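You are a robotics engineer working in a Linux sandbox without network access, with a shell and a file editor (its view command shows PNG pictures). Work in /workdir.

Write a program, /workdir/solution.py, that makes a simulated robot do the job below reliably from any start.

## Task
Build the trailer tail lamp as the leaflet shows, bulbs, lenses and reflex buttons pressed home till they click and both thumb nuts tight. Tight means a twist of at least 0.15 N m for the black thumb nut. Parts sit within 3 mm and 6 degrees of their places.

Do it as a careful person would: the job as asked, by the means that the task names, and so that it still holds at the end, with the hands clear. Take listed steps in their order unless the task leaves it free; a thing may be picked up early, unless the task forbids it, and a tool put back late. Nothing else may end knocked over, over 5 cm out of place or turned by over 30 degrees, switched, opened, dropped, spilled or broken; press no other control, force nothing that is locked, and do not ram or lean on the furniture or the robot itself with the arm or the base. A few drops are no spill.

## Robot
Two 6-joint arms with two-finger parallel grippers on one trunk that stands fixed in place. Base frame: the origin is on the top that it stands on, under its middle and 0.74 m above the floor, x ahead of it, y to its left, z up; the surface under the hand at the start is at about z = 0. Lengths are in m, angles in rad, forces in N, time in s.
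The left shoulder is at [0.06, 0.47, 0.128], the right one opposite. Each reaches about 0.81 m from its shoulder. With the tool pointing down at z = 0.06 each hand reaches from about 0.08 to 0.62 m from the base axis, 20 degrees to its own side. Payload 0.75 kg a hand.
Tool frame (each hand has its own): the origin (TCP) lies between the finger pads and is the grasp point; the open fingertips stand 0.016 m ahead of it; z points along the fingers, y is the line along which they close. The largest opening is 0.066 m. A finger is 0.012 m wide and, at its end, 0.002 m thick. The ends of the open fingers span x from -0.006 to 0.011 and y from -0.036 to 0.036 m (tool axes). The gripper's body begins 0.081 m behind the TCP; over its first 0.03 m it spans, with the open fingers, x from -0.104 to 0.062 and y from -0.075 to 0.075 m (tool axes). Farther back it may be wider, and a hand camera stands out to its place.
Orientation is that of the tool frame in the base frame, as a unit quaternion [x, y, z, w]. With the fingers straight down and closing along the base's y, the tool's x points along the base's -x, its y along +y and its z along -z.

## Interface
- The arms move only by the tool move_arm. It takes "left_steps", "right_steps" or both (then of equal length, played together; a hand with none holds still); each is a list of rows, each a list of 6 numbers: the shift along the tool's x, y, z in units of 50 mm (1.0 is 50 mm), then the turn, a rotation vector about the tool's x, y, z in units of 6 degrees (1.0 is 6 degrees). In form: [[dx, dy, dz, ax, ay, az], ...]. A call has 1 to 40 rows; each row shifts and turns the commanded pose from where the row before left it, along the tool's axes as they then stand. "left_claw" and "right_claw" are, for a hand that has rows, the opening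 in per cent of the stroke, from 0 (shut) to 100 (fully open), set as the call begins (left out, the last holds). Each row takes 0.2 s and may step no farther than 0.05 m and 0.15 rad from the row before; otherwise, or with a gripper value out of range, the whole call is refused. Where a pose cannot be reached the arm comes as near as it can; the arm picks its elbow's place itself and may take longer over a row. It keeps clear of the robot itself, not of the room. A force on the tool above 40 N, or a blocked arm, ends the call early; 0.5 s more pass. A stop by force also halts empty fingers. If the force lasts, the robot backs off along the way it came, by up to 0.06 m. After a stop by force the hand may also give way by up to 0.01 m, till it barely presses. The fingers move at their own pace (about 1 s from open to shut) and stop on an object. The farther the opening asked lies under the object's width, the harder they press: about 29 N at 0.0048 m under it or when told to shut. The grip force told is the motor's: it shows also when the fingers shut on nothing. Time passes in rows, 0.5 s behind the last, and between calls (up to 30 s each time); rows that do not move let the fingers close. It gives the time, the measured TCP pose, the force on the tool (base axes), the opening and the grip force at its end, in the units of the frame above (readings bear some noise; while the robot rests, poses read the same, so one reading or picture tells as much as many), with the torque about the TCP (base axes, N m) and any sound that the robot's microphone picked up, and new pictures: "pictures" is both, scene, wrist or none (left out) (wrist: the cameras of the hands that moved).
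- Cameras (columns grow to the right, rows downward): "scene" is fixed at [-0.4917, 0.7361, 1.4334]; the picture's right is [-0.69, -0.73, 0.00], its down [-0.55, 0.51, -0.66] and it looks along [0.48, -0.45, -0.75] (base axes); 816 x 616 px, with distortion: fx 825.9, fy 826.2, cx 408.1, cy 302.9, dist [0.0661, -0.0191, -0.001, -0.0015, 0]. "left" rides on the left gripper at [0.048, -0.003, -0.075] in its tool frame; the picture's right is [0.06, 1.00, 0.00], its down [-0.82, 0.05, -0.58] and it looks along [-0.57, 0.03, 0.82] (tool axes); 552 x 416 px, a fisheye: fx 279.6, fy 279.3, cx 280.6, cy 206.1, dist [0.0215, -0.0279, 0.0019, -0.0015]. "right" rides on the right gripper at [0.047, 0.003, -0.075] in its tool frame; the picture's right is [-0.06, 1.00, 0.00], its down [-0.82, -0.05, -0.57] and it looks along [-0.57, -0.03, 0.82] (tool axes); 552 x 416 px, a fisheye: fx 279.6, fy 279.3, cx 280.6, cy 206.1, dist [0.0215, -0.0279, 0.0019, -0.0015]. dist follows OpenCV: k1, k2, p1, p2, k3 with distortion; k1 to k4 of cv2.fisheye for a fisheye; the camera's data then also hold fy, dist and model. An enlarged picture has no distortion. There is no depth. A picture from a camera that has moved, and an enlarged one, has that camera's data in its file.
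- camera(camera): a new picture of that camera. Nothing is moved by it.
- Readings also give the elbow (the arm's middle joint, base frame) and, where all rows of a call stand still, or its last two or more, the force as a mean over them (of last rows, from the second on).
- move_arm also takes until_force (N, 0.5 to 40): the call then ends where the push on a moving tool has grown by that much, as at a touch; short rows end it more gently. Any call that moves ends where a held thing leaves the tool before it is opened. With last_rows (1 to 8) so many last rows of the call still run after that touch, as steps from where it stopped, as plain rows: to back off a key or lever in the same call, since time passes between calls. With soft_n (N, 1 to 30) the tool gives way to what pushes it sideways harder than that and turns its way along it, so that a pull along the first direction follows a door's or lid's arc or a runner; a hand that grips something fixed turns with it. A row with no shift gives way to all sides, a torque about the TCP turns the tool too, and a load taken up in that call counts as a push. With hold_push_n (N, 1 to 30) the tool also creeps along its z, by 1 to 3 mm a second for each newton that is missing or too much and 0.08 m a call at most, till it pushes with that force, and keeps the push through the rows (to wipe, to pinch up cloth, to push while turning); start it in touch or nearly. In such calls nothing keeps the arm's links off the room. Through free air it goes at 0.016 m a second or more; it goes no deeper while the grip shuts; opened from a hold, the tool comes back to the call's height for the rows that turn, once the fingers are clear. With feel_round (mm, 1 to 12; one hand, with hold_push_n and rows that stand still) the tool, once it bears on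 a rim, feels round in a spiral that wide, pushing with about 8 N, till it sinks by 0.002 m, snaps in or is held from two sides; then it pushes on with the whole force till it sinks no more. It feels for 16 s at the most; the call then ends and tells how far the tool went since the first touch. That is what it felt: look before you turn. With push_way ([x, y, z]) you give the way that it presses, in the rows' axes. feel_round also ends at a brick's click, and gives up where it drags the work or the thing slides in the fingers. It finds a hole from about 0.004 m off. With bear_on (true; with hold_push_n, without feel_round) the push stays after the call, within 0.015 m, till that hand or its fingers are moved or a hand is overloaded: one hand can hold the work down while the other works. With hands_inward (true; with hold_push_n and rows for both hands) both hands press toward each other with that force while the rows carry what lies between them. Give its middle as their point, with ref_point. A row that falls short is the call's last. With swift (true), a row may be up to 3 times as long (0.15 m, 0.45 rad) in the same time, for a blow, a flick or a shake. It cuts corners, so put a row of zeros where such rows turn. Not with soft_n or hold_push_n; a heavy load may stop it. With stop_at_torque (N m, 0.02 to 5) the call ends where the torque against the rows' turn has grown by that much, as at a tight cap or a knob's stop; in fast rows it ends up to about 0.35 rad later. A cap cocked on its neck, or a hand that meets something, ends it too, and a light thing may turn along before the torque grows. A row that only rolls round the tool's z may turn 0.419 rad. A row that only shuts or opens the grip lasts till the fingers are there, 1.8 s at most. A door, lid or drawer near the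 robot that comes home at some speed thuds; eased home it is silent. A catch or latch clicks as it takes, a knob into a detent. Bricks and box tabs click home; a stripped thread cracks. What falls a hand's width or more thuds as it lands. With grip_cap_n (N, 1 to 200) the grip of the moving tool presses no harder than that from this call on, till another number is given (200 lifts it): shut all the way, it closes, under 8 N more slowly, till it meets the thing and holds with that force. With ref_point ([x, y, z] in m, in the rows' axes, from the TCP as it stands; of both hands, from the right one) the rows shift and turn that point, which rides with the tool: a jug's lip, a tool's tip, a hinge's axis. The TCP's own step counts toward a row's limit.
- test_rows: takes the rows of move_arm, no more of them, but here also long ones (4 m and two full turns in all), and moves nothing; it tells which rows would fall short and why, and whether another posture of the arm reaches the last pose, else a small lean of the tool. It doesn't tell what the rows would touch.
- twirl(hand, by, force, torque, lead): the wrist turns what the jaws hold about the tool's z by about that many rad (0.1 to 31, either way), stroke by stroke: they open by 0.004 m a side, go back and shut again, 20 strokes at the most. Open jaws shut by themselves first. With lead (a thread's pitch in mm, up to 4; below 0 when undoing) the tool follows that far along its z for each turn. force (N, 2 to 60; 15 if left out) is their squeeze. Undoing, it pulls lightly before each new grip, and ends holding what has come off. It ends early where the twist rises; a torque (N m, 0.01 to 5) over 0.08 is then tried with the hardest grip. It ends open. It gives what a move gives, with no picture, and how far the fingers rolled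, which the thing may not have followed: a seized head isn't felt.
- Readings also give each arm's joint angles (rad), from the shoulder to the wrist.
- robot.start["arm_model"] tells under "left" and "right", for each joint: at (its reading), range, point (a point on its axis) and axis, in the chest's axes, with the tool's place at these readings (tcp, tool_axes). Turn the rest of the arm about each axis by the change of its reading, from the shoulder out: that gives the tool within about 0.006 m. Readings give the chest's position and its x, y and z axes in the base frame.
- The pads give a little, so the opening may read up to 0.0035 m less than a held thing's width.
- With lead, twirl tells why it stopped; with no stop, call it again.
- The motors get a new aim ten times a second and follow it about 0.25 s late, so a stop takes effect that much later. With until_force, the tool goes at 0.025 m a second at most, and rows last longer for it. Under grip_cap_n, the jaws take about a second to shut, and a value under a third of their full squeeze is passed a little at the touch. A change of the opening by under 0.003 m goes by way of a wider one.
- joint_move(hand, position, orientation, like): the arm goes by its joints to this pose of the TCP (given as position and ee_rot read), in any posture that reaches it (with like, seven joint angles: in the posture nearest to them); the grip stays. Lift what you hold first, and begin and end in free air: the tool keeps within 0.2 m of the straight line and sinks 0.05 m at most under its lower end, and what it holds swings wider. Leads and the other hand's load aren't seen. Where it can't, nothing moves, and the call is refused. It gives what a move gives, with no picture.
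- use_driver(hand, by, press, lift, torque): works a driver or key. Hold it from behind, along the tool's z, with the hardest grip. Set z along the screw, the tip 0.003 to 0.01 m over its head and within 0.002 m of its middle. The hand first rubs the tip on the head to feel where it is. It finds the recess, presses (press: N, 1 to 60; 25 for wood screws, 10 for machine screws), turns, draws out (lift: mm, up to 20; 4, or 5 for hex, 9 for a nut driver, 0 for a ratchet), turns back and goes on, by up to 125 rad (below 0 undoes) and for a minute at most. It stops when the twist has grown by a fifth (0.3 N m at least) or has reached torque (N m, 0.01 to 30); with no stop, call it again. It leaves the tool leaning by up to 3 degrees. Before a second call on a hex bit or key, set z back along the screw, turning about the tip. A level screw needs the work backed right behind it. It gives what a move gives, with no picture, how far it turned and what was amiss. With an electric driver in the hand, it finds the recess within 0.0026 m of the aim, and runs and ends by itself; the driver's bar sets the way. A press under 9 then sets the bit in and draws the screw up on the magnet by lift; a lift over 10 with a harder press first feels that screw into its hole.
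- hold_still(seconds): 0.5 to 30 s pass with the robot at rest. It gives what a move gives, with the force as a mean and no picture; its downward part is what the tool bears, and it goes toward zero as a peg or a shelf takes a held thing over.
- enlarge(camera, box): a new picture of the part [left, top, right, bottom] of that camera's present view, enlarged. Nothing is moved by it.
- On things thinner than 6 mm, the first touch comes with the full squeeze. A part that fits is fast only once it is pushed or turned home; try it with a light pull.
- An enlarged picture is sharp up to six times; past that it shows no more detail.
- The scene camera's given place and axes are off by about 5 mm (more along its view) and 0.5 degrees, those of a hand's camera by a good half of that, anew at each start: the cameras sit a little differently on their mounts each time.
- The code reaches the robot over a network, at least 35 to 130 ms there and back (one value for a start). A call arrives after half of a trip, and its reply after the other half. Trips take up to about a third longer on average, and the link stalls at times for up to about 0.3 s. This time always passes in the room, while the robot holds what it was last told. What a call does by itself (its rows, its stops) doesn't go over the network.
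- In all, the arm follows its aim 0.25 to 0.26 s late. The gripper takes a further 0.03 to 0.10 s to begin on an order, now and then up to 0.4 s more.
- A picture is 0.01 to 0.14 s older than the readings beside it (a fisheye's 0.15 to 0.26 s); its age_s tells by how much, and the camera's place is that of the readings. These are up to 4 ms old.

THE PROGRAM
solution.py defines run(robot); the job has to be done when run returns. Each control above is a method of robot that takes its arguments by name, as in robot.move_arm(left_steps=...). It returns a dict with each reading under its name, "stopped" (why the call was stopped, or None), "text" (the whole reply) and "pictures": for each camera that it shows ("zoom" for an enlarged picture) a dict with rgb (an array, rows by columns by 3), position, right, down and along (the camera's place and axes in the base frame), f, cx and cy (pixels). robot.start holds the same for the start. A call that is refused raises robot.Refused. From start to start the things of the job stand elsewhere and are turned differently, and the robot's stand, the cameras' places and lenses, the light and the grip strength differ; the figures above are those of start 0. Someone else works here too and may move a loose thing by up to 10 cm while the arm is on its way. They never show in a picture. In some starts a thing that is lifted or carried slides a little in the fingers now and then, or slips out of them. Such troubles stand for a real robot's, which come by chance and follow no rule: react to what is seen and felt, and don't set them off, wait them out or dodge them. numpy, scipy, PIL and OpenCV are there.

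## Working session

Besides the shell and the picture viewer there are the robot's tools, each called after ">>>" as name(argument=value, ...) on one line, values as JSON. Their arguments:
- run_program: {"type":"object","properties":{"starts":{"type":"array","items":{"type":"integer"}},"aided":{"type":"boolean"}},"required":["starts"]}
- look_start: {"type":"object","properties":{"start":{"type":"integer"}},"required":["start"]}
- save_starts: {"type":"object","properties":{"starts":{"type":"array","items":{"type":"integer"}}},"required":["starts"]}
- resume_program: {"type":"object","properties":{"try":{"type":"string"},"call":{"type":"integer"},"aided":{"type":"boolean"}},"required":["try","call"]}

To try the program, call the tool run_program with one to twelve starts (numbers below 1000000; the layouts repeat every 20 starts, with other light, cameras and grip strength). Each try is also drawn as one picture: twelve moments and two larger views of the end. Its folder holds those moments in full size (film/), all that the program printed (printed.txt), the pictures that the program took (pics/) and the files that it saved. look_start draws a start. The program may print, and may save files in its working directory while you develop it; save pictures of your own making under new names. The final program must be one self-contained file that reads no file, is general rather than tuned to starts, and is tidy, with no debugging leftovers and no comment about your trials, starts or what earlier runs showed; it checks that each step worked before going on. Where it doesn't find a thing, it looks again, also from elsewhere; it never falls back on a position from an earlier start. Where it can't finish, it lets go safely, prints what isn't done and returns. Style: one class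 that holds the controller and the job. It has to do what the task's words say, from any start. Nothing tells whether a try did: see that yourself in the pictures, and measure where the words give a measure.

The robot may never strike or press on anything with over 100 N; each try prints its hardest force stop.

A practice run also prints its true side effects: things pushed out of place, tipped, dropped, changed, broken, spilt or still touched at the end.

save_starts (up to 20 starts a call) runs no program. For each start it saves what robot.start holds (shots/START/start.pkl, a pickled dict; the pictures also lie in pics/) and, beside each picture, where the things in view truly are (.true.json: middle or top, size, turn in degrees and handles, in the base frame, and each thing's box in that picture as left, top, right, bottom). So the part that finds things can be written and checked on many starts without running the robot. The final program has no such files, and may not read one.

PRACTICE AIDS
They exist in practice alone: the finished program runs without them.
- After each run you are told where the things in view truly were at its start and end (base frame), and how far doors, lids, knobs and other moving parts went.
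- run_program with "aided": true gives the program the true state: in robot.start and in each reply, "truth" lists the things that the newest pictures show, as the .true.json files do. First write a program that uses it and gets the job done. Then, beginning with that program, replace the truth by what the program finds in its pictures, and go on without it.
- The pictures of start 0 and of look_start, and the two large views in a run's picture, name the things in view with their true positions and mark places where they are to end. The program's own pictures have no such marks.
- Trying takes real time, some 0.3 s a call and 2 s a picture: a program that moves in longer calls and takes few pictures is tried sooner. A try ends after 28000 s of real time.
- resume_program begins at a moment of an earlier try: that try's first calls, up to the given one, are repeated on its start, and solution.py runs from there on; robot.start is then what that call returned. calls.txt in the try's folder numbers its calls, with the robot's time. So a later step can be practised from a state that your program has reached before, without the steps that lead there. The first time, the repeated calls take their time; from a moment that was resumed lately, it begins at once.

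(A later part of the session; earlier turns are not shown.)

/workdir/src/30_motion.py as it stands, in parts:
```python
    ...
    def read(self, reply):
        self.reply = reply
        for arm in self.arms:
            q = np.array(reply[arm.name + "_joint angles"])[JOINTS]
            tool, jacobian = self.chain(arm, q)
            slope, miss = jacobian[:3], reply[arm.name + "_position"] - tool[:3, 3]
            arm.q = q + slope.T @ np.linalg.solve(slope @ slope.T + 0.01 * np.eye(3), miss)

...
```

```bash
cd /workdir; ls; cat mk.sh; wc -l src/*; cat src/10_head.py src/20_math.py
```

```text
__pycache__
dev
exp
lib0.py
mk.sh
pics
runs
shots
solution.py
src
start0
#!/bin/bash
# mk.sh [experiment.py]: builds dev/lamp.py; with an experiment, solution.py = lamp + experiment
cd /workdir; cat src/*.py > dev/lamp.py
if [ -n "$1" ]; then (echo "import os; os.environ['OPENBLAS_NUM_THREADS']='1'"; cat dev/lamp.py; echo "import sys; sys.path.insert(0,'/workdir/dev')"; echo "from harness import *"; cat $1) > solution.py; fi
python3 -m py_compile dev/lamp.py solution.py
   27 src/10_head.py
  171 src/20_math.py
   97 src/30_motion.py
  267 src/40_eyes.py
   62 src/70_job.py
    4 src/90_tail.py
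  628 total
"""Builds the trailer tail lamp.

Everything is measured with the two hand cameras. The work frame has its origin on the table under
the middle of the lamp housing, x from the labels toward the sockets and z up. A pose is a 4 x 4
matrix; a round part's pose has its origin in the middle of its foot and z along its axis.
"""
import itertools
from types import SimpleNamespace as Record

import cv2
import numpy as np
from scipy.spatial.transform import Rotation

UP = np.array([0.0, 0.0, 1.0])
JOINTS = [0, 1, 3, 4, 5, 6]  # the third of the seven readings is no joint

# The job board and the housing on it, as (x from, x to, half length in y, top).
BOARD = (-0.190, 0.140, 0.400, 0.009)
APRON = (-0.062, 0.062, 0.140, 0.0177)
BLOCK = (-0.008, 0.056, 0.135, 0.033)
SOCKETS = {"orange": (0.024, 0.072), "red": (0.024, 0.0), "white": (0.024, -0.072)}
STUDS = [(0.024, 0.120), (0.024, -0.120)]
SEATS = [(-0.040, 0.116), (-0.040, -0.116)]

COLOURS = {"grey": (125, 135, 150), "black": (45, 45, 50), "wood": (185, 160, 120),
           "mat": (75, 110, 90), "red": (190, 40, 45), "orange": (215, 125, 35),
           "white": (215, 215, 215), "hole": (15, 15, 15)}


class LampBuilder:
    """The controller of the two arms, their eyes, and the job."""

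    def __init__(self, robot):
        self.robot = robot
        self.reply = robot.start
        self.arms = [self.make_arm(name) for name in ("left", "right")]
        self.base = np.eye(4)  # the robot's base in the work frame
        self.things = []
        self.views = []
        self.leaflet = None

    # ------------------------------------------------------------------ geometry

    @staticmethod
    def pose(rotation=np.eye(3), place=(0.0, 0.0, 0.0)):
        result = np.eye(4)
        result[:3, :3], result[:3, 3] = rotation, place
        return result

    @staticmethod
    def turn(vector):
        return cv2.Rodrigues(np.asarray(vector, float))[0]

    @staticmethod
    def unit(vectors):
        vectors = np.asarray(vectors, float)
        return vectors / (np.linalg.norm(vectors, axis=-1, keepdims=True) + 1e-12)

    @staticmethod
    def apply(pose, points):
        return np.asarray(points) @ pose[:3, :3].T + pose[:3, 3]

    @staticmethod
    def difference(a, b):
        """The shift and the rotation vector that take pose b to pose a."""
        return np.r_[a[:3, 3] - b[:3, 3], Rotation.from_matrix(a[:3, :3] @ b[:3, :3].T).as_rotvec()]

    def nudged(self, pose, step):
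        return self.pose(self.turn(step[3:]) @ pose[:3, :3], pose[:3, 3] + step[:3])

    def shifted(self, pose, shift):
        return self.pose(pose[:3, :3], pose[:3, 3] + shift)

    def downward(self, place, yaw, lean=0.0):
        """A tool pose: the camera looks toward yaw, and the fingers lean that way from upright."""
        rotation = self.turn(yaw * UP) @ self.turn((0.0, np.pi - lean, 0.0))
        return self.pose(rotation, place)

    # ------------------------------------------------------------------ kinematics

    def make_arm(self, name):
        start = self.robot.start
        model, chest = start["arm_model"][name], np.array(start["chest position"])
        axes = Rotation.from_matrix(np.array(model["tool_axes"]).T).as_matrix()
        arm = Record(
            name=name, zero=np.array(model["at"])[JOINTS], limits=np.array(model["range"])[JOINTS],
            points=np.array(model["point"])[JOINTS] + chest,
            axes=self.unit(np.array(model["axis"])[JOINTS]),
            home=self.pose(axes, model["tcp"] + chest), error=np.zeros(22), spread=None,
            sightings=[], fingers=None, held=None, claw=100.0,
            lead=np.outer([1, -1], [0.003, 0.014, 0.006, 0.004, 0.005, 0.004]))
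        arm.q, arm.aim = arm.zero.copy(), arm.home.copy()
        arm.mount = np.linalg.inv(arm.home) @ self.told_camera(start["pictures"][name])
        return arm

    def chain(self, arm, q):
        """The tool pose in the base frame as the motors tell it, and its Jacobian."""
        link, points, axes = np.eye(4), np.zeros((6, 3)), np.zeros((6, 3))
        for i in range(6):
            points[i], axes[i] = self.apply(link, arm.points[i]), link[:3, :3] @ arm.axes[i]
            rotation = self.turn(arm.axes[i] * (q[i] - arm.zero[i]))
            link = link @ self.pose(rotation, arm.points[i] - rotation @ arm.points[i])
        tool = link @ arm.home
        return tool, np.vstack([np.cross(axes, tool[:3, 3] - points).T, axes.T])

    def bend(self, arm, q, error):
        """How far the links stand from their motors: offsets, and sag under the hand's weight."""
        tool, jacobian = self.chain(arm, q)
        lever = jacobian[2] - 0.12 * (jacobian[3] * tool[1, 2] - jacobian[4] * tool[0, 2])
        return error[:6] + np.r_[0.0, error[6:10], 0.0] * lever

    def stand(self, error):
        return self.base @ self.pose(self.turn(error[13:16]), error[10:13])

    def tool_at(self, arm, q=None, error=None):
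        """The true tool pose in the work frame."""
        q, error = arm.q if q is None else q, arm.error if error is None else error
        return self.stand(error) @ self.chain(arm, q + self.bend(arm, q, error))[0]

    def mount_of(self, arm, error=None):
        """The true pose of the hand's camera in the tool frame."""
        return self.nudged(arm.mount, (arm.error if error is None else error)[16:])

    def invert(self, arm, tool, q):
        """Joint angles near q for a tool pose in the base frame, or None."""
        for _ in range(25):
            now, jacobian = self.chain(arm, q)
            miss = self.difference(tool, now)
            if np.abs(miss).max() < 2e-6:
                return q
            step = np.linalg.solve(jacobian.T @ jacobian + 1e-7 * np.eye(6), jacobian.T @ miss)
            q = q + step * min(1.0, 0.5 / np.abs(step).max())
        return None

    def solve(self, arm, tool):
        """The motor angles that truly put the tool at a pose of the work frame, or None."""
        if self.stretch(arm, tool) > 0.597:
            return None
        tool = np.linalg.inv(self.stand(arm.error)) @ tool
        heading, roll = self.bearing(arm, tool)
        first_heading, first_roll = self.bearing(arm, arm.home)
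        q = arm.zero.copy()
        q[0] += (heading - first_heading) * np.sign(arm.axes[0, 2])
        q[5] += (roll - first_roll) * np.sign(arm.axes[5, 2])
        q = self.invert(arm, tool, q)
        if q is None:
            return None
        q = q - self.bend(arm, q, arm.error)
        inside = (q > arm.limits[:, 0] + 0.06).all() and (q < arm.limits[:, 1] - 0.06).all()
        return q if inside else None

    def bearing(self, arm, tool):
        """For a tool pose in the base frame: the arm's heading, and the tool's yaw from it."""
        way = tool[:3, 3] - 0.2 * tool[:3, 2] - arm.points[1]
        heading = np.arctan2(way[1], way[0])
        across = tool[:3, 1] - tool[2, 1] * (tool[:3, 2] - UP) / (tool[2, 2] - 1.0)
        return heading, (np.arctan2(-across[0], across[1]) - heading + np.pi) % (2 * np.pi) - np.pi

    def shoulder(self, arm):
        return self.apply(self.stand(arm.error), arm.points[1])

    def stretch(self, arm, tools):
        """The distance from shoulder to wrist; the arm is straight at 0.606 m."""
        return np.linalg.norm(tools[..., :3, 3] - 0.2 * tools[..., :3, 2] - self.shoulder(arm), axis=-1)

    def calibrate(self, arm):
        """Fits joint offsets, sag, stand and camera mount to all that the camera has measured."""
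        usual = np.r_[0.0 * np.ones(6), 0.003, 0.012, 0.0, 0.005, np.zeros(12)]
        scatter = np.r_[[0.01] * 3, [0.04] * 3, 0.005, 0.008, 0.02, 0.02,
                        0.03, 0.03, 0.003, 0.006, 0.006, 0.1, [0.004] * 3, [0.006] * 3]

        def misses(error, sighting):
            camera = self.mount_of(arm, error)
            if sighting.q is not None:
                camera = self.tool_at(arm, sighting.q, error) @ camera
            return sighting.root @ self.difference(camera, sighting.camera)

        for again in (False, True, True):
            normal, pull = np.diag(scatter ** -2), (usual - arm.error) / scatter ** 2
            for sighting in arm.sightings:
                miss = misses(arm.error, sighting)
                if sighting.slope is None or np.abs(arm.error - sighting.taken_at).max() > 0.01:
                    sighting.taken_at = arm.error
                    sighting.slope = np.array([misses(arm.error + 1e-6 * e, sighting) - miss
                                               for e in np.eye(22)]).T / 1e-6
                weight = 1.0 / (1.0 + again * miss @ miss / 12.0)
                normal += weight * sighting.slope.T @ sighting.slope
                pull -= weight * sighting.slope.T @ miss
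            arm.spread = np.linalg.inv(normal)
            arm.error = arm.error + arm.spread @ pull

    def doubt(self, arm, q):
        """The covariance of the camera's pose that the calibration leaves at these angles."""
        def camera(error):
            return self.tool_at(arm, q, error) @ self.mount_of(arm, error)
        middle = camera(arm.error)
        slope = np.array([self.difference(camera(arm.error + 1e-6 * e), middle) for e in np.eye(22)]) / 1e-6
        return slope.T @ arm.spread @ slope + np.diag([0.0005 ** 2] * 3 + [0.0015 ** 2] * 3)
```

```bash
cd /workdir; cat src/30_motion.py src/40_eyes.py
```

```text
    # ------------------------------------------------------------------ motion

    def read(self, reply):
        self.reply = reply
        for arm in self.arms:
            q = np.array(reply[arm.name + "_joint angles"])[JOINTS]
            tool, jacobian = self.chain(arm, q)
            slope, miss = jacobian[:3], reply[arm.name + "_position"] - tool[:3, 3]
            arm.q = q + slope.T @ np.linalg.solve(slope @ slope.T + 0.01 * np.eye(3), miss)

    def opening(self, arm):
        return self.reply[arm.name + "_opening"]

    def play(self, arm, aims, claw=None, **options):
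        """Sends the arm through aims in the base frame, a row each. Tells if it ran to the end."""
        rows = []
        for aim in aims:
            step = np.linalg.inv(arm.aim) @ aim
            spin = Rotation.from_matrix(step[:3, :3]).as_rotvec(degrees=True)
            rows.append([float(value) for value in np.r_[step[:3, 3] / 0.05, spin / 6.0]])
            arm.aim = aim
        if claw is not None:
            arm.claw = options[arm.name + "_claw"] = float(np.clip(claw, 0.0, 100.0))
        for first in range(0, len(rows), 40):
            options[arm.name + "_steps"] = rows[first:first + 40]
            self.read(self.robot.move_arm(pictures="none", **options))
            whole = not self.reply["stopped"] and "out of reach" not in self.reply["text"]
            if not whole or "hold_push_n" in options:
                arm.aim = self.chain(arm, arm.q)[0]
                return whole
        return True

    def line(self, start, end, pace):
        """Poses along a straight way, at most pace apart."""
        step = self.difference(end, start)
        count = int(max(np.linalg.norm(step[:3]) / pace, np.linalg.norm(step[3:]) / 0.13)) + 1
        return [self.nudged(start, step * (i + 1) / count) for i in range(count)]

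    def arc(self, arm, start, end, pace):
        """Poses along a way round the arm's shoulder, on which the wrist does not wind up."""
        def polar(tool):
            way = tool[:3, 3] - arm.points[1]
            heading, roll = self.bearing(arm, tool)
            lean = self.turn(-heading * UP) @ tool[:3, :3] @ self.downward(UP, roll)[:3, :3].T
            return np.r_[np.hypot(*way[:2]), np.arctan2(way[1], way[0]), way[2], heading, roll,
                         Rotation.from_matrix(lean).as_rotvec()]

        def tool_from(p):
            place = arm.points[1] + (p[0] * np.cos(p[1]), p[0] * np.sin(p[1]), p[2])
            return self.pose(self.turn(p[3] * UP) @ self.turn(p[5:]) @ self.downward(UP, p[4])[:3, :3], place)

        first = polar(start)
        change = polar(end) - first
        length = np.linalg.norm((change[0], change[1] * max(first[0], first[0] + change[0]), change[2]))
        angle = abs(change[3] + change[4]) + np.linalg.norm(change[5:]) + 0.5 * abs(change[3])
        count = int(max(length / pace, angle / 0.135)) + 1
        return [tool_from(first + change * (i + 1) / count) for i in range(count)]

    def told(self, arm, tool):
        """The pose in the base frame that the motors tell when the tool is truly at this pose."""
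        q = self.solve(arm, tool)
        return None if q is None else self.chain(arm, q)[0]

    def swing(self, arm, tools, claw=None, pace=0.045):
        """A coarse move through free air by way of these tool poses."""
        aims = [arm.aim]
        for tool in tools:
            end = self.told(arm, tool)
            if end is not None:
                aims += self.arc(arm, aims[-1], end, pace)
        return self.play(arm, aims[1:] + aims[-1:], claw)

    def step_to(self, arm, q, pace=0.01, claw=None, **options):
        """A straight move to motor angles, each joint led by what its friction holds it back."""
        change = q - arm.q
        side = (change < 0).astype(int), np.arange(6)
        moving = np.abs(change) > 0.0012
        lead = np.where(moving, arm.lead[side], arm.lead.mean(axis=0))
        whole = self.play(arm, self.line(arm.aim, self.chain(arm, q + lead)[0], pace), claw, **options)
        return whole, side, moving

    def settle(self, arm, tool, within=0.0007, tries=8, point=(0.0, 0.0, 0.0), claw=None, pace=0.01):
        """Brings a point of the tool frame to where it is at this tool pose; returns the miss."""
        q = self.solve(arm, tool)
        if q is None:
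            return np.inf
        for _ in range(tries):
            whole, side, moving = self.step_to(arm, q, pace, claw)
            now = self.tool_at(arm)
            miss = self.apply(now, point) - self.apply(tool, point)
            if not whole or np.abs(miss).max() > 0.02:
                break
            arm.lead[side] += moving * 0.7 * np.clip(q - arm.q, -0.012, 0.012)
            if np.linalg.norm(miss * (1, 1, 0.6)) < within and np.abs(self.difference(now, tool)[3:]).max() < 0.03:
                break
        return np.linalg.norm(miss * (1, 1, 0.6))

    # ------------------------------------------------------------------ pictures

    def told_camera(self, picture):
        axes = np.array([picture["right"], picture["down"], picture["along"]]).T
        return self.pose(Rotation.from_matrix(axes).as_matrix(), picture["position"])

    @staticmethod
    def project(view, points, camera=None):
        camera = view.camera if camera is None else camera
        x, y, z = np.moveaxis((np.asarray(points) - camera[:3, 3]) @ camera[:3, :3], -1, 0)
        if view.dist is None:
            scale = 1.0 / np.maximum(z, 1e-4)
        else:
            radius = np.hypot(x, y) + 1e-12
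            angle = np.minimum(np.arctan2(radius, z), 1.4)
            scale = angle * np.polyval(np.r_[view.dist[::-1], 1.0], angle ** 2) / radius
        return np.stack([x * scale, y * scale], -1) * view.focus + view.middle

    def rays(self, view, pixels):
        """The directions, in the camera's frame, in which these pixels look."""
        flat = (np.asarray(pixels) - view.middle) / view.focus
        if view.dist is None:
            return self.unit(np.concatenate([flat, np.ones_like(flat[..., :1])], -1))
        angles = np.linspace(0.0, 1.4, 200)
        radii = angles * np.polyval(np.r_[view.dist[::-1], 1.0], angles ** 2)
        angle = np.interp(np.linalg.norm(flat, axis=-1), radii, angles)[..., None]
        return np.concatenate([self.unit(flat) * np.sin(angle), np.cos(angle)], -1)

    @staticmethod
    def sample(image, pixels):
        shape = pixels.shape[:-1]
        flat = np.clip(pixels, -9.0, 2000.0).astype(np.float32).reshape(shape[0], -1, 2)
        return cv2.remap(image, flat, None, cv2.INTER_LINEAR).reshape(shape + image.shape[2:])

    def view_of(self, arm, picture):
        view = Record(
            arm=arm, rgb=picture["rgb"], focus=np.array([picture["f"], picture.get("fy", picture["f"])]),
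            middle=np.array([picture["cx"], picture["cy"]]), opening=self.opening(arm),
            dist=np.array(picture["dist"]) if picture.get("model") == "fisheye" else None)
        q = self.invert(arm, self.told_camera(picture) @ np.linalg.inv(arm.mount), arm.q)
        view.q = arm.q if q is None else q
        view.camera = self.tool_at(arm, view.q) @ self.mount_of(arm)
        self.develop(view)
        return view

    def look(self, arm, at=None, radius=0.035):
        """A new picture: the whole view, or enlarged round a point of the work frame."""
        if at is None:
            view = self.view_of(arm, self.robot.camera(camera=arm.name)["pictures"][arm.name])
            arm.lens = view
            return view
        camera = self.tool_at(arm) @ self.mount_of(arm)
        size = np.array(arm.lens.rgb.shape[1::-1])
        half = np.clip(arm.lens.focus[0] * radius / np.linalg.norm(at - camera[:3, 3]), 40.0, 170.0)
        middle = np.clip(self.project(arm.lens, at, camera), half, size - half)
        box = [int(value) for value in np.r_[middle - half, middle + half]]
        return self.view_of(arm, self.robot.enlarge(camera=arm.name, box=box)["pictures"]["zoom"])

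    def finger_edges(self, opening, side):
        """One finger's outline in the tool frame: inner edge, tip, outer edge."""
        corners = np.array([(-24.1, 6.3, -50.0), (-1.7, 0.0, 16.0), (8.5, 0.0, 16.0),
                            (8.5, 1.6, 16.0), (15.8, 17.5, -20.0)]) / 1000.0
        return (corners + (0.0, opening / 2, 0.0)) * (1, side, 1)

    def develop(self, view):
        """Adds the mask of what the fingers leave free, and the picture with its colours evened."""
        height, width = view.rgb.shape[:2]
        grid = np.stack(np.meshgrid(np.arange(0.5, width, 2), np.arange(0.5, height, 2)), -1)
        mount, rays = self.mount_of(view.arm), self.rays(view, grid)
        inside = rays[..., 2] > (0.56 if view.dist is not None else 0.0)
        rays, free = rays @ mount[:3, :3].T, inside.copy()
        for side in (1, -1):
            corners = self.finger_edges(view.opening, side) - mount[:3, 3]
            beyond = [side * rays @ self.unit(np.cross(corners[i + 1], corners[i])) > -0.012 for i in (0, 1, 3)]
            free &= ~(beyond[0] & ((beyond[1] & beyond[2]) | (rays[..., 0] < -0.64 * rays[..., 2])))
        free &= rays[..., 2] > 0.25
        view.free, view.inside = (cv2.resize(mask.astype(np.float32), (width, height)) for mask in (free, inside))
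        pixels = view.rgb[::2, ::2][free].astype(np.float32) + 1.0
        red, green, blue = pixels.T
        wood = (red > green * 1.04) & (red < green * 1.35) & (blue < green * 0.9) & (blue > green * 0.55)
        mat = (green > red * 1.15) & (green > blue * 1.04) & (green > 40)
        ground, name = (wood, "wood") if wood.sum() > 0.15 * mat.sum() else (mat, "mat")
        gain = 1.0
        if ground.sum() > 0.02 * len(pixels):
            lit = pixels[ground]
            gain = COLOURS[name] / np.median(lit[lit[:, 1] >= np.percentile(lit[:, 1], 40)], axis=0)
        view.image = cv2.GaussianBlur((view.rgb * gain).astype(np.float32), (0, 0), 0.7)

    # ------------------------------------------------------------------ fitting outlines

    def profiles(self, view, points, tangents, reach):
        """Pixels on lines across an outline, the lines' directions and the steps along them."""
        pixels = self.project(view, points)
        along = self.unit(self.project(view, points + 1e-4 * tangents) - pixels)
        across = along[:, ::-1] * (-1, 1)
        step = max(0.5, reach / 14)
        offsets = np.arange(-int(reach / step) - 4, int(reach / step) + 5) * step
        lines = pixels[:, None] + offsets[:, None] * across[:, None]
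        colours = sum(self.sample(view.image, lines + k * along[:, None]) for k in (-1.3, 0.0, 1.3)) / 3
        span = max(1, round(1 / step))
        slopes = np.zeros_like(colours)
        slopes[:, span:-span] = colours[:, 2 * span:] - colours[:, :-2 * span]
        return Record(pixels=pixels, across=across, offsets=offsets, step=step, lines=lines, slopes=slopes)

    @staticmethod
    def peaks(profiles, response, valid):
        """The offsets and strengths of the three strongest edges on each line."""
        tops = np.zeros_like(response)
        tops[:, 1:-1] = response[:, 1:-1] * ((response[:, 1:-1] >= response[:, :-2]) & valid[:, :-2]
                                             & (response[:, 1:-1] > response[:, 2:]) & valid[:, 2:])
        tops[:, :3] = tops[:, -3:] = 0.0
        rows = np.arange(len(tops))[:, None]
        best = np.clip(np.argsort(-tops, axis=1)[:, :3], 1, tops.shape[1] - 2)
        a, b, c = response[rows, best - 1], response[rows, best], response[rows, best + 1]
        fine = np.clip(0.5 * (a - c) / np.minimum(a - 2 * b + c, -1e-6), -0.5, 0.5)
        return profiles.offsets[best] + profiles.step * fine, tops[rows, best]

    @staticmethod
    def match(offsets, strengths, expected, width):
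        """Each line's likely edge near the expected offset, and the belief in it."""
        weights = (np.minimum(strengths / 8.0, 6.0) ** 2 * (strengths > 4.0)
                   * np.exp(-0.5 * ((offsets - expected[:, None]) / width) ** 2))
        total = weights.sum(axis=1)
        return (weights * offsets).sum(axis=1) / (total + 1e-12), total / (total + 0.5)

    def pixel_slopes(self, view, points, profiles, pivot):
        """How far each point moves across its outline as the points shift, and turn about a pivot."""
        shifts = np.stack([((self.project(view, points + 1e-5 * e) - profiles.pixels) * profiles.across).sum(1)
                           for e in np.eye(3)], 1) / 1e-5
        return np.hstack([shifts, np.cross(points - pivot, shifts)])

    def track(self, view, outline, reaches, doubt, mask):
        """Moves the view's camera till a known outline lies on the picture's edges."""
        first, prior = view.camera, np.linalg.inv(doubt)
        for reach in reaches:
            points, tangents, contrasts = outline(view.camera[:3, 3])
            profiles = self.profiles(view, points, tangents, reach)
            valid = self.sample(mask, profiles.lines) > 0.99
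            seen = valid[:, valid.shape[1] // 2]
            response = np.maximum(np.einsum("ndc,nc->nd", profiles.slopes, contrasts), 0.0) ** 2
            response /= np.linalg.norm(profiles.slopes, axis=2) + 1e-6
            offsets, strengths = self.peaks(profiles, response, valid)
            slopes = -self.pixel_slopes(view, points, profiles, view.camera[:3, 3])
            step, moved = np.zeros(6), self.difference(view.camera, first)
            for width in reach * np.array([0.6, 0.4, 0.3, 0.2]):
                edges, beliefs = self.match(offsets, strengths, slopes @ step, width)
                weights = beliefs * seen / (2 * width) ** 2
                information = slopes.T @ (weights[:, None] * slopes)
                step = np.linalg.solve(information + prior, slopes.T @ (weights * edges) - prior @ moved)
            view.camera = self.nudged(view.camera, step)
        count = (beliefs * seen).sum()
        return Record(share=count / max(seen.sum(), 1), count=count, information=information)

    def add_sighting(self, arm, q, camera, information, floor):
        spread = np.linalg.inv(information + 1e-3 * np.eye(6)) * 4 + np.diag(np.repeat(floor, 3) ** 2)
        root = np.linalg.cholesky(np.linalg.inv(spread)).T
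        arm.sightings.append(Record(q=q, camera=camera, root=root, slope=None))
        self.calibrate(arm)

    def contrast(self, left, right):
        return self.unit(np.subtract(COLOURS[right], COLOURS[left]))

    def housing_outline(self, eye):
        """The edges of housing and board that show from a place, with their colour steps."""
        pieces = []

        def add(points, tangents, inner, outer):
            pieces.append(np.hstack(np.broadcast_arrays(points, tangents, self.contrast(inner, outer))))

        def box(x0, x1, y0, y1, z, inner, outer, spacing, rounding=0.0, sides=range(4)):
            corners = np.array([(x0, y0, z), (x1, y0, z), (x1, y1, z), (x0, y1, z)])
            for side in sides:
                a, b = corners[side], corners[(side + 1) % 4]
                along = self.unit(b - a)
                out = np.array([along[1], -along[0], 0.0])
                points = np.linspace(a, b, int(np.linalg.norm(b - a) / spacing) + 2)[1:-1]
                if rounding:
                    if (eye - a) @ out > 0:
                        continue
                    points = points - rounding * (out + UP)
                    points += rounding * self.unit(np.cross(along, eye - points))
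                add(points, along, inner, outer)

        def ring(middle, radius, inner, outer, far):
            angles = np.arange(24) * np.pi / 12
            out = np.c_[np.cos(angles), np.sin(angles), np.zeros(24)]
            out = out[far * out @ (eye - middle) < -0.002]
            add(middle + radius * out, np.cross(UP, out), inner, outer)

        filled = {thing.slot for thing in self.things}
        for colour, (x, y) in SOCKETS.items():
            box(-0.0297, -0.0181, y - 0.0221, y + 0.0221, APRON[3], colour, "grey", 0.0025)
            if ("bowl", colour) not in filled:
                ring(np.array([x, y, 0.0477]), 0.0103, colour, "black", 1)
                ring(np.array([x, y, 0.0477]), 0.0075, "hole", colour, -1)
        for number, (x, y) in enumerate(SEATS):
            if ("button", number) not in filled:
                ring(np.array([x, y, 0.024]), 0.0101, "black", "grey", 1)
        box(-0.0642, 0.062, -0.1419, 0.1419, APRON[3], "grey", "wood", 0.007, 0.0051, [3])
        box(-0.0642, -0.019, -0.1419, 0.1419, APRON[3], "grey", "wood", 0.004, 0.0051, [0, 2])
        box(-0.0089, 0.0572, -0.1361, 0.1361, 0.0326, "black", "wood", 0.007, 0.0032, [1])
        box(-0.0089, 0.0572, -0.1361, 0.1361, 0.0326, "black", "grey", 0.007, 0.0032, [3])
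        box(BOARD[0], BOARD[1], -BOARD[2], BOARD[2], BOARD[3], "wood", "mat", 0.011, 0.001)
        return np.split(np.vstack(pieces), 3, axis=1)

    def sight_housing(self, view):
        """Measures the view's camera against housing and board, and recalibrates the arm with it."""
        arm, first = view.arm, view.camera
        doubt = self.doubt(arm, view.q)
        widest = 3.0 * view.focus[0] * (np.sqrt(np.diag(doubt)[:3].max()) / first[2, 3]
                                        + np.sqrt(np.diag(doubt)[3:].max()))
        finest = 2.5 if view.dist is not None else 4.0
        reaches = [reach for reach in (30, 30, 20, 12, 8, 5) if finest < reach < 1.5 * widest] + [finest] * 2
        fit = self.track(view, self.housing_outline, reaches, 4 * doubt, view.free)
        good = fit.share > 0.7 and fit.count > 40
        if good:
            self.add_sighting(arm, view.q, view.camera, fit.information, (0.0003, 0.001))
        view.camera = self.tool_at(arm, view.q) @ self.mount_of(arm)
        return good

    def sight_fingers(self, view):
        """Measures how the camera sits on the hand, from a picture of the fully open fingers."""
        def outline(eye):
            pieces = []
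            for side in (1, -1):
                corners = self.finger_edges(0.066, side)
                for i, count in ((0, 30), (1, 14), (3, 30)):
                    points = np.linspace(corners[i], corners[i + 1], count + 2)[1:-1]
                    along = self.unit(corners[i + 1] - corners[i])
                    pieces.append(np.hstack(np.broadcast_arrays(points, along, side * self.unit(np.ones(3)))))
            return np.split(np.vstack(pieces), 3, axis=1)

        arm, camera = view.arm, view.camera
        view.camera = self.mount_of(arm)
        doubt = np.diag([0.004 ** 2] * 3 + [0.003 ** 2] * 3)
        fit = self.track(view, outline, (50, 40, 30, 20, 12, 8, 5, 3, 3), doubt, view.inside)
        measured, view.camera = view.camera, camera
        if fit.share > 0.85:
            self.add_sighting(arm, None, measured, fit.information, (0.0001, 0.002))
        return fit.share > 0.85

    def from_above(self, view, image, xs, ys, z):
        """An image of the view, drawn as seen from above on a level; rows go with x, columns with y."""
        pixels = self.project(view, np.stack(np.broadcast_arrays(xs[:, None], ys, z), -1))
        return self.sample(image, pixels), self.sample(view.free, pixels)

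    def spot_housing(self, view):
        """The housing's likely pose in the frame that the view's camera is given in."""
        cell, best = 0.005, (0.0, None)
        xs, ys = np.arange(-0.2, 0.9, cell), np.arange(-0.6, 0.6, cell)
        colours, free = self.from_above(view, view.image, xs, ys, 0.02)
        red, green, blue = np.moveaxis(colours + 8.0, -1, 0)
        warm = np.clip(((red - blue) / green - 0.17) / 0.12, -1, 1)
        cold = (warm < 0) * (green < 1.15 * red + 10)
        features = (np.dstack([warm, cold * np.clip((green - 95) / 25, -1, 1)]) * free[..., None]).astype(np.float32)
        grid = np.stack(np.meshgrid(*[np.arange(-36, 37) * cell] * 2, indexing="ij"), -1)
        for yaw in np.radians(np.arange(-180, 180, 6)):
            x, y = np.moveaxis(grid @ self.turn(yaw * UP)[:2, :2], -1, 0)
            inner = (np.abs(x) < APRON[1]) & (np.abs(y) < APRON[2])
            outer = (np.abs(x) < APRON[1] + 0.03) & (np.abs(y) < APRON[2] + 0.03)
            template = np.dstack([outer - 2.0 * inner, inner * np.sign(BLOCK[0] - x)]).astype(np.float32)
            scores = cv2.matchTemplate(features, template, cv2.TM_CCORR) / np.abs(template).sum()
            _, score, _, (column, row) = cv2.minMaxLoc(scores)
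            if score > best[0]:
                best = score, self.pose(self.turn(yaw * UP), (xs[row + 36], ys[column + 36], 0.0))
        return best
```

```bash
cd /workdir; cat src/70_job.py src/90_tail.py dev/harness.py exp/e1.py dev/t1.py dev/mont.py; ls runs dev
```

```text
    # ------------------------------------------------------------------ getting to know the work

    def side(self, arm):
        return np.sign(arm.points[0, 1])

    def reachable(self, arm, tool):
        """The pose, drawn toward the arm's shoulder as far as it takes to be in easy reach."""
        inward = self.unit((self.shoulder(arm) - tool[:3, 3]) * (1, 1, 0))
        while self.stretch(arm, tool) > 0.575:
            tool = self.shifted(tool, 0.01 * inward)
        return tool

    def park(self, arm):
        place = self.apply(self.base, (0.30, 0.47 * self.side(arm), 0.2))
        self.swing(arm, [self.downward(place, 0.0)])

    def find_housing(self):
        """Sets up the work frame from a first good picture of the housing."""
        for x, y in ((0.3, 0.1), (0.22, 0.1), (0.38, 0.12), (0.22, 0.25)):
            for arm in self.arms:
                self.base = np.eye(4)
                self.park(self.other(arm))
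                self.swing(arm, [self.reachable(arm, self.downward((x, y * self.side(arm), 0.23), 0.0))], 100)
                view = self.look(arm)
                score, housing = self.spot_housing(view)
                if score > 0.3:
                    self.base = np.linalg.inv(housing)
                    view.camera = self.base @ view.camera
                    self.calibrate(arm)
                    if self.sight_housing(view):
                        self.views.append(view)
                        return arm
        return None

    def other(self, arm):
        return self.arms[arm is self.arms[0]]

    def tour(self, arm, stops):
        """Takes whole pictures from these (x, y, z, yaw, lean), with y and yaw for the left arm."""
        side = self.side(arm)
        for x, y, z, yaw, lean in stops:
            tool = self.reachable(arm, self.downward((x, y * side, z), np.radians(yaw) * side, np.radians(lean)))
            if self.solve(arm, tool) is None:
                continue
            self.swing(arm, [tool], 100)
            view = self.look(arm)
            view.sighted = self.sight_housing(view)
            self.views.append(view)
            if not any(sighting.q is None for sighting in arm.sightings) and y > 0.2:
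                self.sight_fingers(self.look(arm, self.apply(self.tool_at(arm), (0.0, 0.0, 0.005)), 0.043))

    def get_bearings(self):
        first = self.find_housing()
        stops = [(-0.03, 0.05, 0.19, 0, 0), (0.02, 0.13, 0.15, -90, 0), (-0.12, 0.06, 0.15, -25, 5),
                 (-0.17, 0.08, 0.19, -10, -10), (-0.15, 0.25, 0.19, 5, -10), (-0.04, 0.24, 0.18, -10, -10),
                 (0.09, 0.14, 0.19, -20, 0), (0.13, 0.29, 0.19, 0, 0), (0.06, 0.40, 0.18, 10, -5),
                 (-0.05, 0.39, 0.18, 50, -10), (0.02, 0.30, 0.17, -130, -5)]
        for arm in (first, self.other(first)):
            self.calibrate(arm)
            self.tour(arm, stops)
            self.park(arm)


def run(robot):
    LampBuilder(robot).run()
import sys,time,pickle,copy,os
import numpy as np, cv2
cv2.setNumThreads(1)
np.set_printoptions(linewidth=200,suppress=True,precision=2)
class Rec:
    "records every call and reply, so that a try can be replayed offline"
    def __init__(s,robot): s.r=robot; s.start=robot.start; s.Refused=robot.Refused; s.calls=[]; s.f=open('calls.pkl','wb'); pickle.dump(robot.start,s.f)
    def __getattr__(s,name):
        def call(**kw):
            try: r=getattr(s.r,name)(**kw)
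            except s.Refused as e:
                pickle.dump((name,kw,str(e)),s.f); s.calls.append(name); raise
            k=dict(r); k['pictures']={a:{**p,'rgb':cv2.imencode('.png',p['rgb'])[1]} for a,p in (r.get('pictures') or {}).items()}
            pickle.dump((name,kw,k),s.f); s.f.flush(); s.calls.append(name); return r
        return call
class Done(BaseException): pass
class Replay:
    class Refused(Exception): pass
    def __init__(s,run,stop=None): s.f=open(run+'/calls.pkl','rb'); s.start=pickle.load(s.f); s.calls=[]; s.stop=stop
    def next(s):
        if s.stop is not None and len(s.calls)>=s.stop: raise Done
        try: n,kw,r=pickle.load(s.f)
        except EOFError: raise Done
        s.calls.append(n)
        if not isinstance(r,str):
            for p in r['pictures'].values(): p['rgb']=cv2.imdecode(p['rgb'],1)
        return n,kw,r
    def __getattr__(s,name):
        def call(**kw):
            n,k,r=s.next()
            if n!=name: print('replay diverged at',len(s.calls),n,name); raise Done
            if isinstance(r,str): raise s.Refused(r)
            return r
        return call
def run(robot):
    t0=time.time()
    b=LampBuilder(Rec(robot)); b.get_bearings()
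    print('base',b.base[:3,3],'calls',len(b.robot.calls),'real %.0f cpu %.0f'%(time.time()-t0,time.process_time()))
    print(''.join(str(int(getattr(v,'sighted',2))) for v in b.views))
    for a in b.arms: print(a.name,len(a.sightings),a.error*1000)
import sys,json; sys.path.insert(0,'/workdir/dev')
from harness import *; from lamp import *
for i in range(20):
    st=pickle.load(open(f'shots/{i}/start.pkl','rb')); d=json.load(open(f'shots/{i}/pics/000_scene.true.json'))['things']
    H=np.array([t['centre'] for t in d if 'housing' in t['name']][0]); o=[]
    for k in (0,1):
        b=LampBuilder(Record(start=st)); arm=b.arms[k]; v=b.view_of(arm,st['pictures'][arm.name]); sc,P=b.spot_housing(v)
        b.base=np.linalg.inv(P); v.camera=b.base@v.camera; b.calibrate(arm); g=b.sight_housing(v)
        o.append('%.2f %s %4.0f %s'%(sc,(P[:2,3]-H[:2])*1000,np.degrees(np.arctan2(P[1,0],P[0,0])),g))
    print(i,*o)
import cv2, numpy as np
def mont(ims,path,cols=4,size=400,labels=None,bgr=False):
    t=[]
    for i,im in enumerate(ims):
        im=np.ascontiguousarray(im if bgr else im[:,:,::-1]); s=size/im.shape[1]
        im=cv2.resize(im,None,fx=s,fy=s,interpolation=cv2.INTER_AREA if s<1 else cv2.INTER_CUBIC)
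        if labels: cv2.putText(im,str(labels[i]),(4,16),0,0.5,(0,255,255),1,cv2.LINE_AA)
        t.append(im)
    H=max(i.shape[0] for i in t)
    t=[np.pad(i,((0,H-i.shape[0]),(0,size-i.shape[1]),(0,0))) for i in t]
    while len(t)%cols: t.append(np.zeros_like(t[0]))
    cv2.imwrite(path,np.vstack([np.hstack(t[i:i+cols]) for i in range(0,len(t),cols)]))
dev:
G.pkl
__pycache__
a1.py
a2.py
a3.py
a4.py
a5.py
a6.py
a7.py
a8.py
a9.py
cal.pkl
edge.py
harness.py
lamp.py
lib.py
mont.py
rev.py
t1.py

runs:
002_start0
003_start0
004_start2
005_start2
005_start5
006_start15
007_start15
```

View /workdir/start0/pics/000_scene.png

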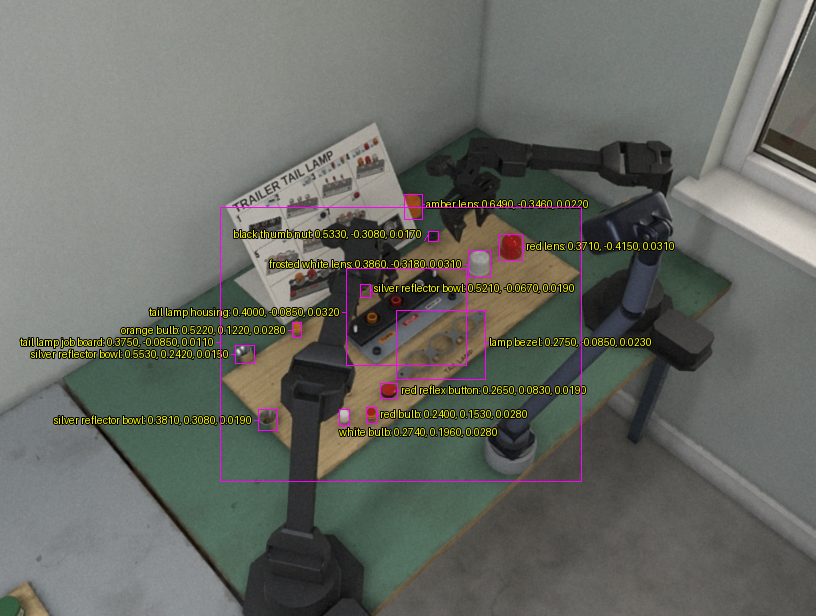

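```bash
cd /workdir; python3 - <<'E'
import json
d=json.load(open('shots/0/pics/000_scene.true.json'))
print(d.keys())
for t in d['things']: print({k:v for k,v in t.items() if k!='box'})
E
ls runs/007_start15; cat dev/rev.py
```

```text
dict_keys(['time_s', 'things'])
{'name': 'silver reflector bowl', 'centre': [0.381, 0.308, 0.019], 'size': [0.036, 0.036, 0.02], 'yaw': -125.0, 'tilt': 0, 'foot_top_z': [0.009, 0.029]}
{'name': 'silver reflector bowl', 'centre': [0.521, -0.067, 0.019], 'size': [0.036, 0.036, 0.02], 'yaw': 47.0, 'tilt': 0, 'foot_top_z': [0.009, 0.029]}
{'name': 'silver reflector bowl', 'centre': [0.553, 0.242, 0.015], 'size': [0.036, 0.036, 0.02], 'yaw': 81.0, 'tilt': 19, 'foot_top_z': [-0.001, 0.031]}
{'name': 'lamp bezel', 'centre': [0.275, -0.085, 0.023], 'size': [0.266, 0.06, 0.004], 'yaw': -90.0, 'tilt': 0, 'foot_top_z': [0.021, 0.025]}
{'name': 'orange bulb', 'centre': [0.522, 0.122, 0.028], 'size': [0.019, 0.019, 0.037], 'yaw': 124.0, 'tilt': 0, 'foot_top_z': [0.009, 0.046]}
{'name': 'amber lens', 'centre': [0.649, -0.346, 0.022], 'size': [0.054, 0.054, 0.043], 'yaw': 99.0, 'tilt': 0, 'foot_top_z': [0.0, 0.043]}
{'name': 'red bulb', 'centre': [0.24, 0.153, 0.028], 'size': [0.019, 0.019, 0.037], 'yaw': 104.0, 'tilt': 0, 'foot_top_z': [0.009, 0.046]}
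{'name': 'red lens', 'centre': [0.371, -0.415, 0.031], 'size': [0.054, 0.054, 0.043], 'yaw': 117.0, 'tilt': 0, 'foot_top_z': [0.009, 0.052]}
{'name': 'white bulb', 'centre': [0.274, 0.196, 0.028], 'size': [0.019, 0.019, 0.037], 'yaw': -52.0, 'tilt': 0, 'foot_top_z': [0.009, 0.046]}
{'name': 'frosted white lens', 'centre': [0.386, -0.318, 0.031], 'size': [0.054, 0.054, 0.043], 'yaw': 91.0, 'tilt': 0, 'foot_top_z': [0.009, 0.052]}
{'name': 'black thumb nut', 'centre': [0.537, -0.137, 0.017], 'size': [0.025, 0.025, 0.016], 'yaw': -7.0, 'tilt': 0, 'foot_top_z': [0.009, 0.025]}
{'name': 'red reflex button', 'centre': [0.265, 0.083, 0.019], 'size': [0.034, 0.034, 0.019], 'yaw': -86.0, 'tilt': 0, 'foot_top_z': [0.009, 0.028]}
{'name': 'black thumb nut', 'centre': [0.533, -0.308, 0.017], 'size': [0.025, 0.025, 0.016], 'yaw': 116.0, 'tilt': 0, 'foot_top_z': [0.009, 0.025]}
{'name': 'red reflex button', 'centre': [0.304, 0.274, 0.019], 'size': [0.034, 0.034, 0.019], 'yaw': -81.0, 'tilt': 0, 'foot_top_z': [0.009, 0.028]}
{'name': 'tail lamp housing', 'centre': [0.4, -0.085, 0.032], 'size': [0.28, 0.124, 0.046], 'yaw': -90.0, 'tilt': 0, 'foot_top_z': [0.009, 0.055]}
{'name': 'tail lamp job board', 'centre': [0.375, -0.085, 0.011], 'size': [0.8, 0.33, 0.021], 'yaw': -90.0, 'tilt': 0, 'foot_top_z': [0.0, 0.021]}
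calls.txt
film
film.png
log.pkl
pics
printed.txt
solution.py
from edge import *
def frame(a):
    a=a/np.linalg.norm(a); x=np.cross([0,1,0] if abs(a[1])<0.9 else [1,0,0],a); x/=np.linalg.norm(x); return np.c_[x,np.cross(a,x),a]
def outline(prof,P,eye,marks=(),n=40):
    "prof: closed polygon (r,z), counter-clockwise"
    e=(eye-P[:3,3])@P[:3,:3]; rho=np.hypot(e[0],e[1])+1e-9; f0=np.arctan2(e[1],e[0])
    d=np.roll(prof,-1,0)-prof; nr=np.c_[d[:,1],-d[:,0]]/np.linalg.norm(d,axis=1)[:,None]
    X=[];Tn=[];K=[]
    f=(np.arange(n)+0.5)*2*np.pi/n; o=np.c_[np.cos(f+f0),np.sin(f+f0),0*f]
    for k,(r,z) in enumerate(prof):
        if r<1e-4: continue
        fa=[(nr[j,0]*(rho*np.cos(f)-r)+nr[j,1]*(e[2]-z))>0 for j in (k-1,k)]
        s=(fa[0]^fa[1])|((fa[0]&fa[1])&(k in marks))
        X.append((o*r+[0,0,z])[s]); Tn.append(np.c_[-o[:,1],o[:,0],0*f][s]); K+=[k]*s.sum()
        if abs(nr[k,0])>1e-3 and np.linalg.norm(d[k])>0.0025 and d[k,1]>0:
            c=(r*nr[k,0]-nr[k,1]*(e[2]-z))/(nr[k,0]*rho)
            if abs(c)<0.98:
                m=8; t=(np.arange(m)+1)/(m+1)
                for g in (f0+np.arccos(c),f0-np.arccos(c)):
                    rr=r+t*d[k,0]; X.append(np.c_[rr*np.cos(g),rr*np.sin(g),z+t*d[k,1]])
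                    Tn.append(np.tile(np.array([d[k,0]*np.cos(g),d[k,0]*np.sin(g),d[k,1]])/np.linalg.norm(d[k]),(m,1))); K+=[k]*m
    return np.vstack(X),np.vstack(Tn),np.array(K),e
def visible(prof,X,e):
    D=e-X; D/=np.linalg.norm(D,axis=1)[:,None]
    Y=X[:,None]+np.linspace(0.001,0.05,50)[None,:,None]*D[:,None]
    m=np.zeros((600,300),np.uint8); cv2.fillPoly(m,[np.round(prof*1e4).astype(np.int32)+[0,50]],1); m=cv2.erode(m,np.ones((5,5)))
    return ~m[np.clip((Y[...,2]*1e4+50).astype(int),0,599),np.clip((np.hypot(Y[...,0],Y[...,1])*1e4).astype(int),0,299)].any(1)
```

```bash
cd /workdir; python3 - <<'E'
import re
s=open('src/70_job.py').read()
s=s.replace("((0.3, 0.1), (0.22, 0.1), (0.38, 0.12), (0.22, 0.25))","((0.25, 0.08), (0.33, 0.1), (0.17, 0.12), (0.22, 0.25))").replace("score > 0.3","score > 0.2")
open('src/70_job.py','w').write(s)
E
./mk.sh exp/e1.py
```

```text
(no output)
```

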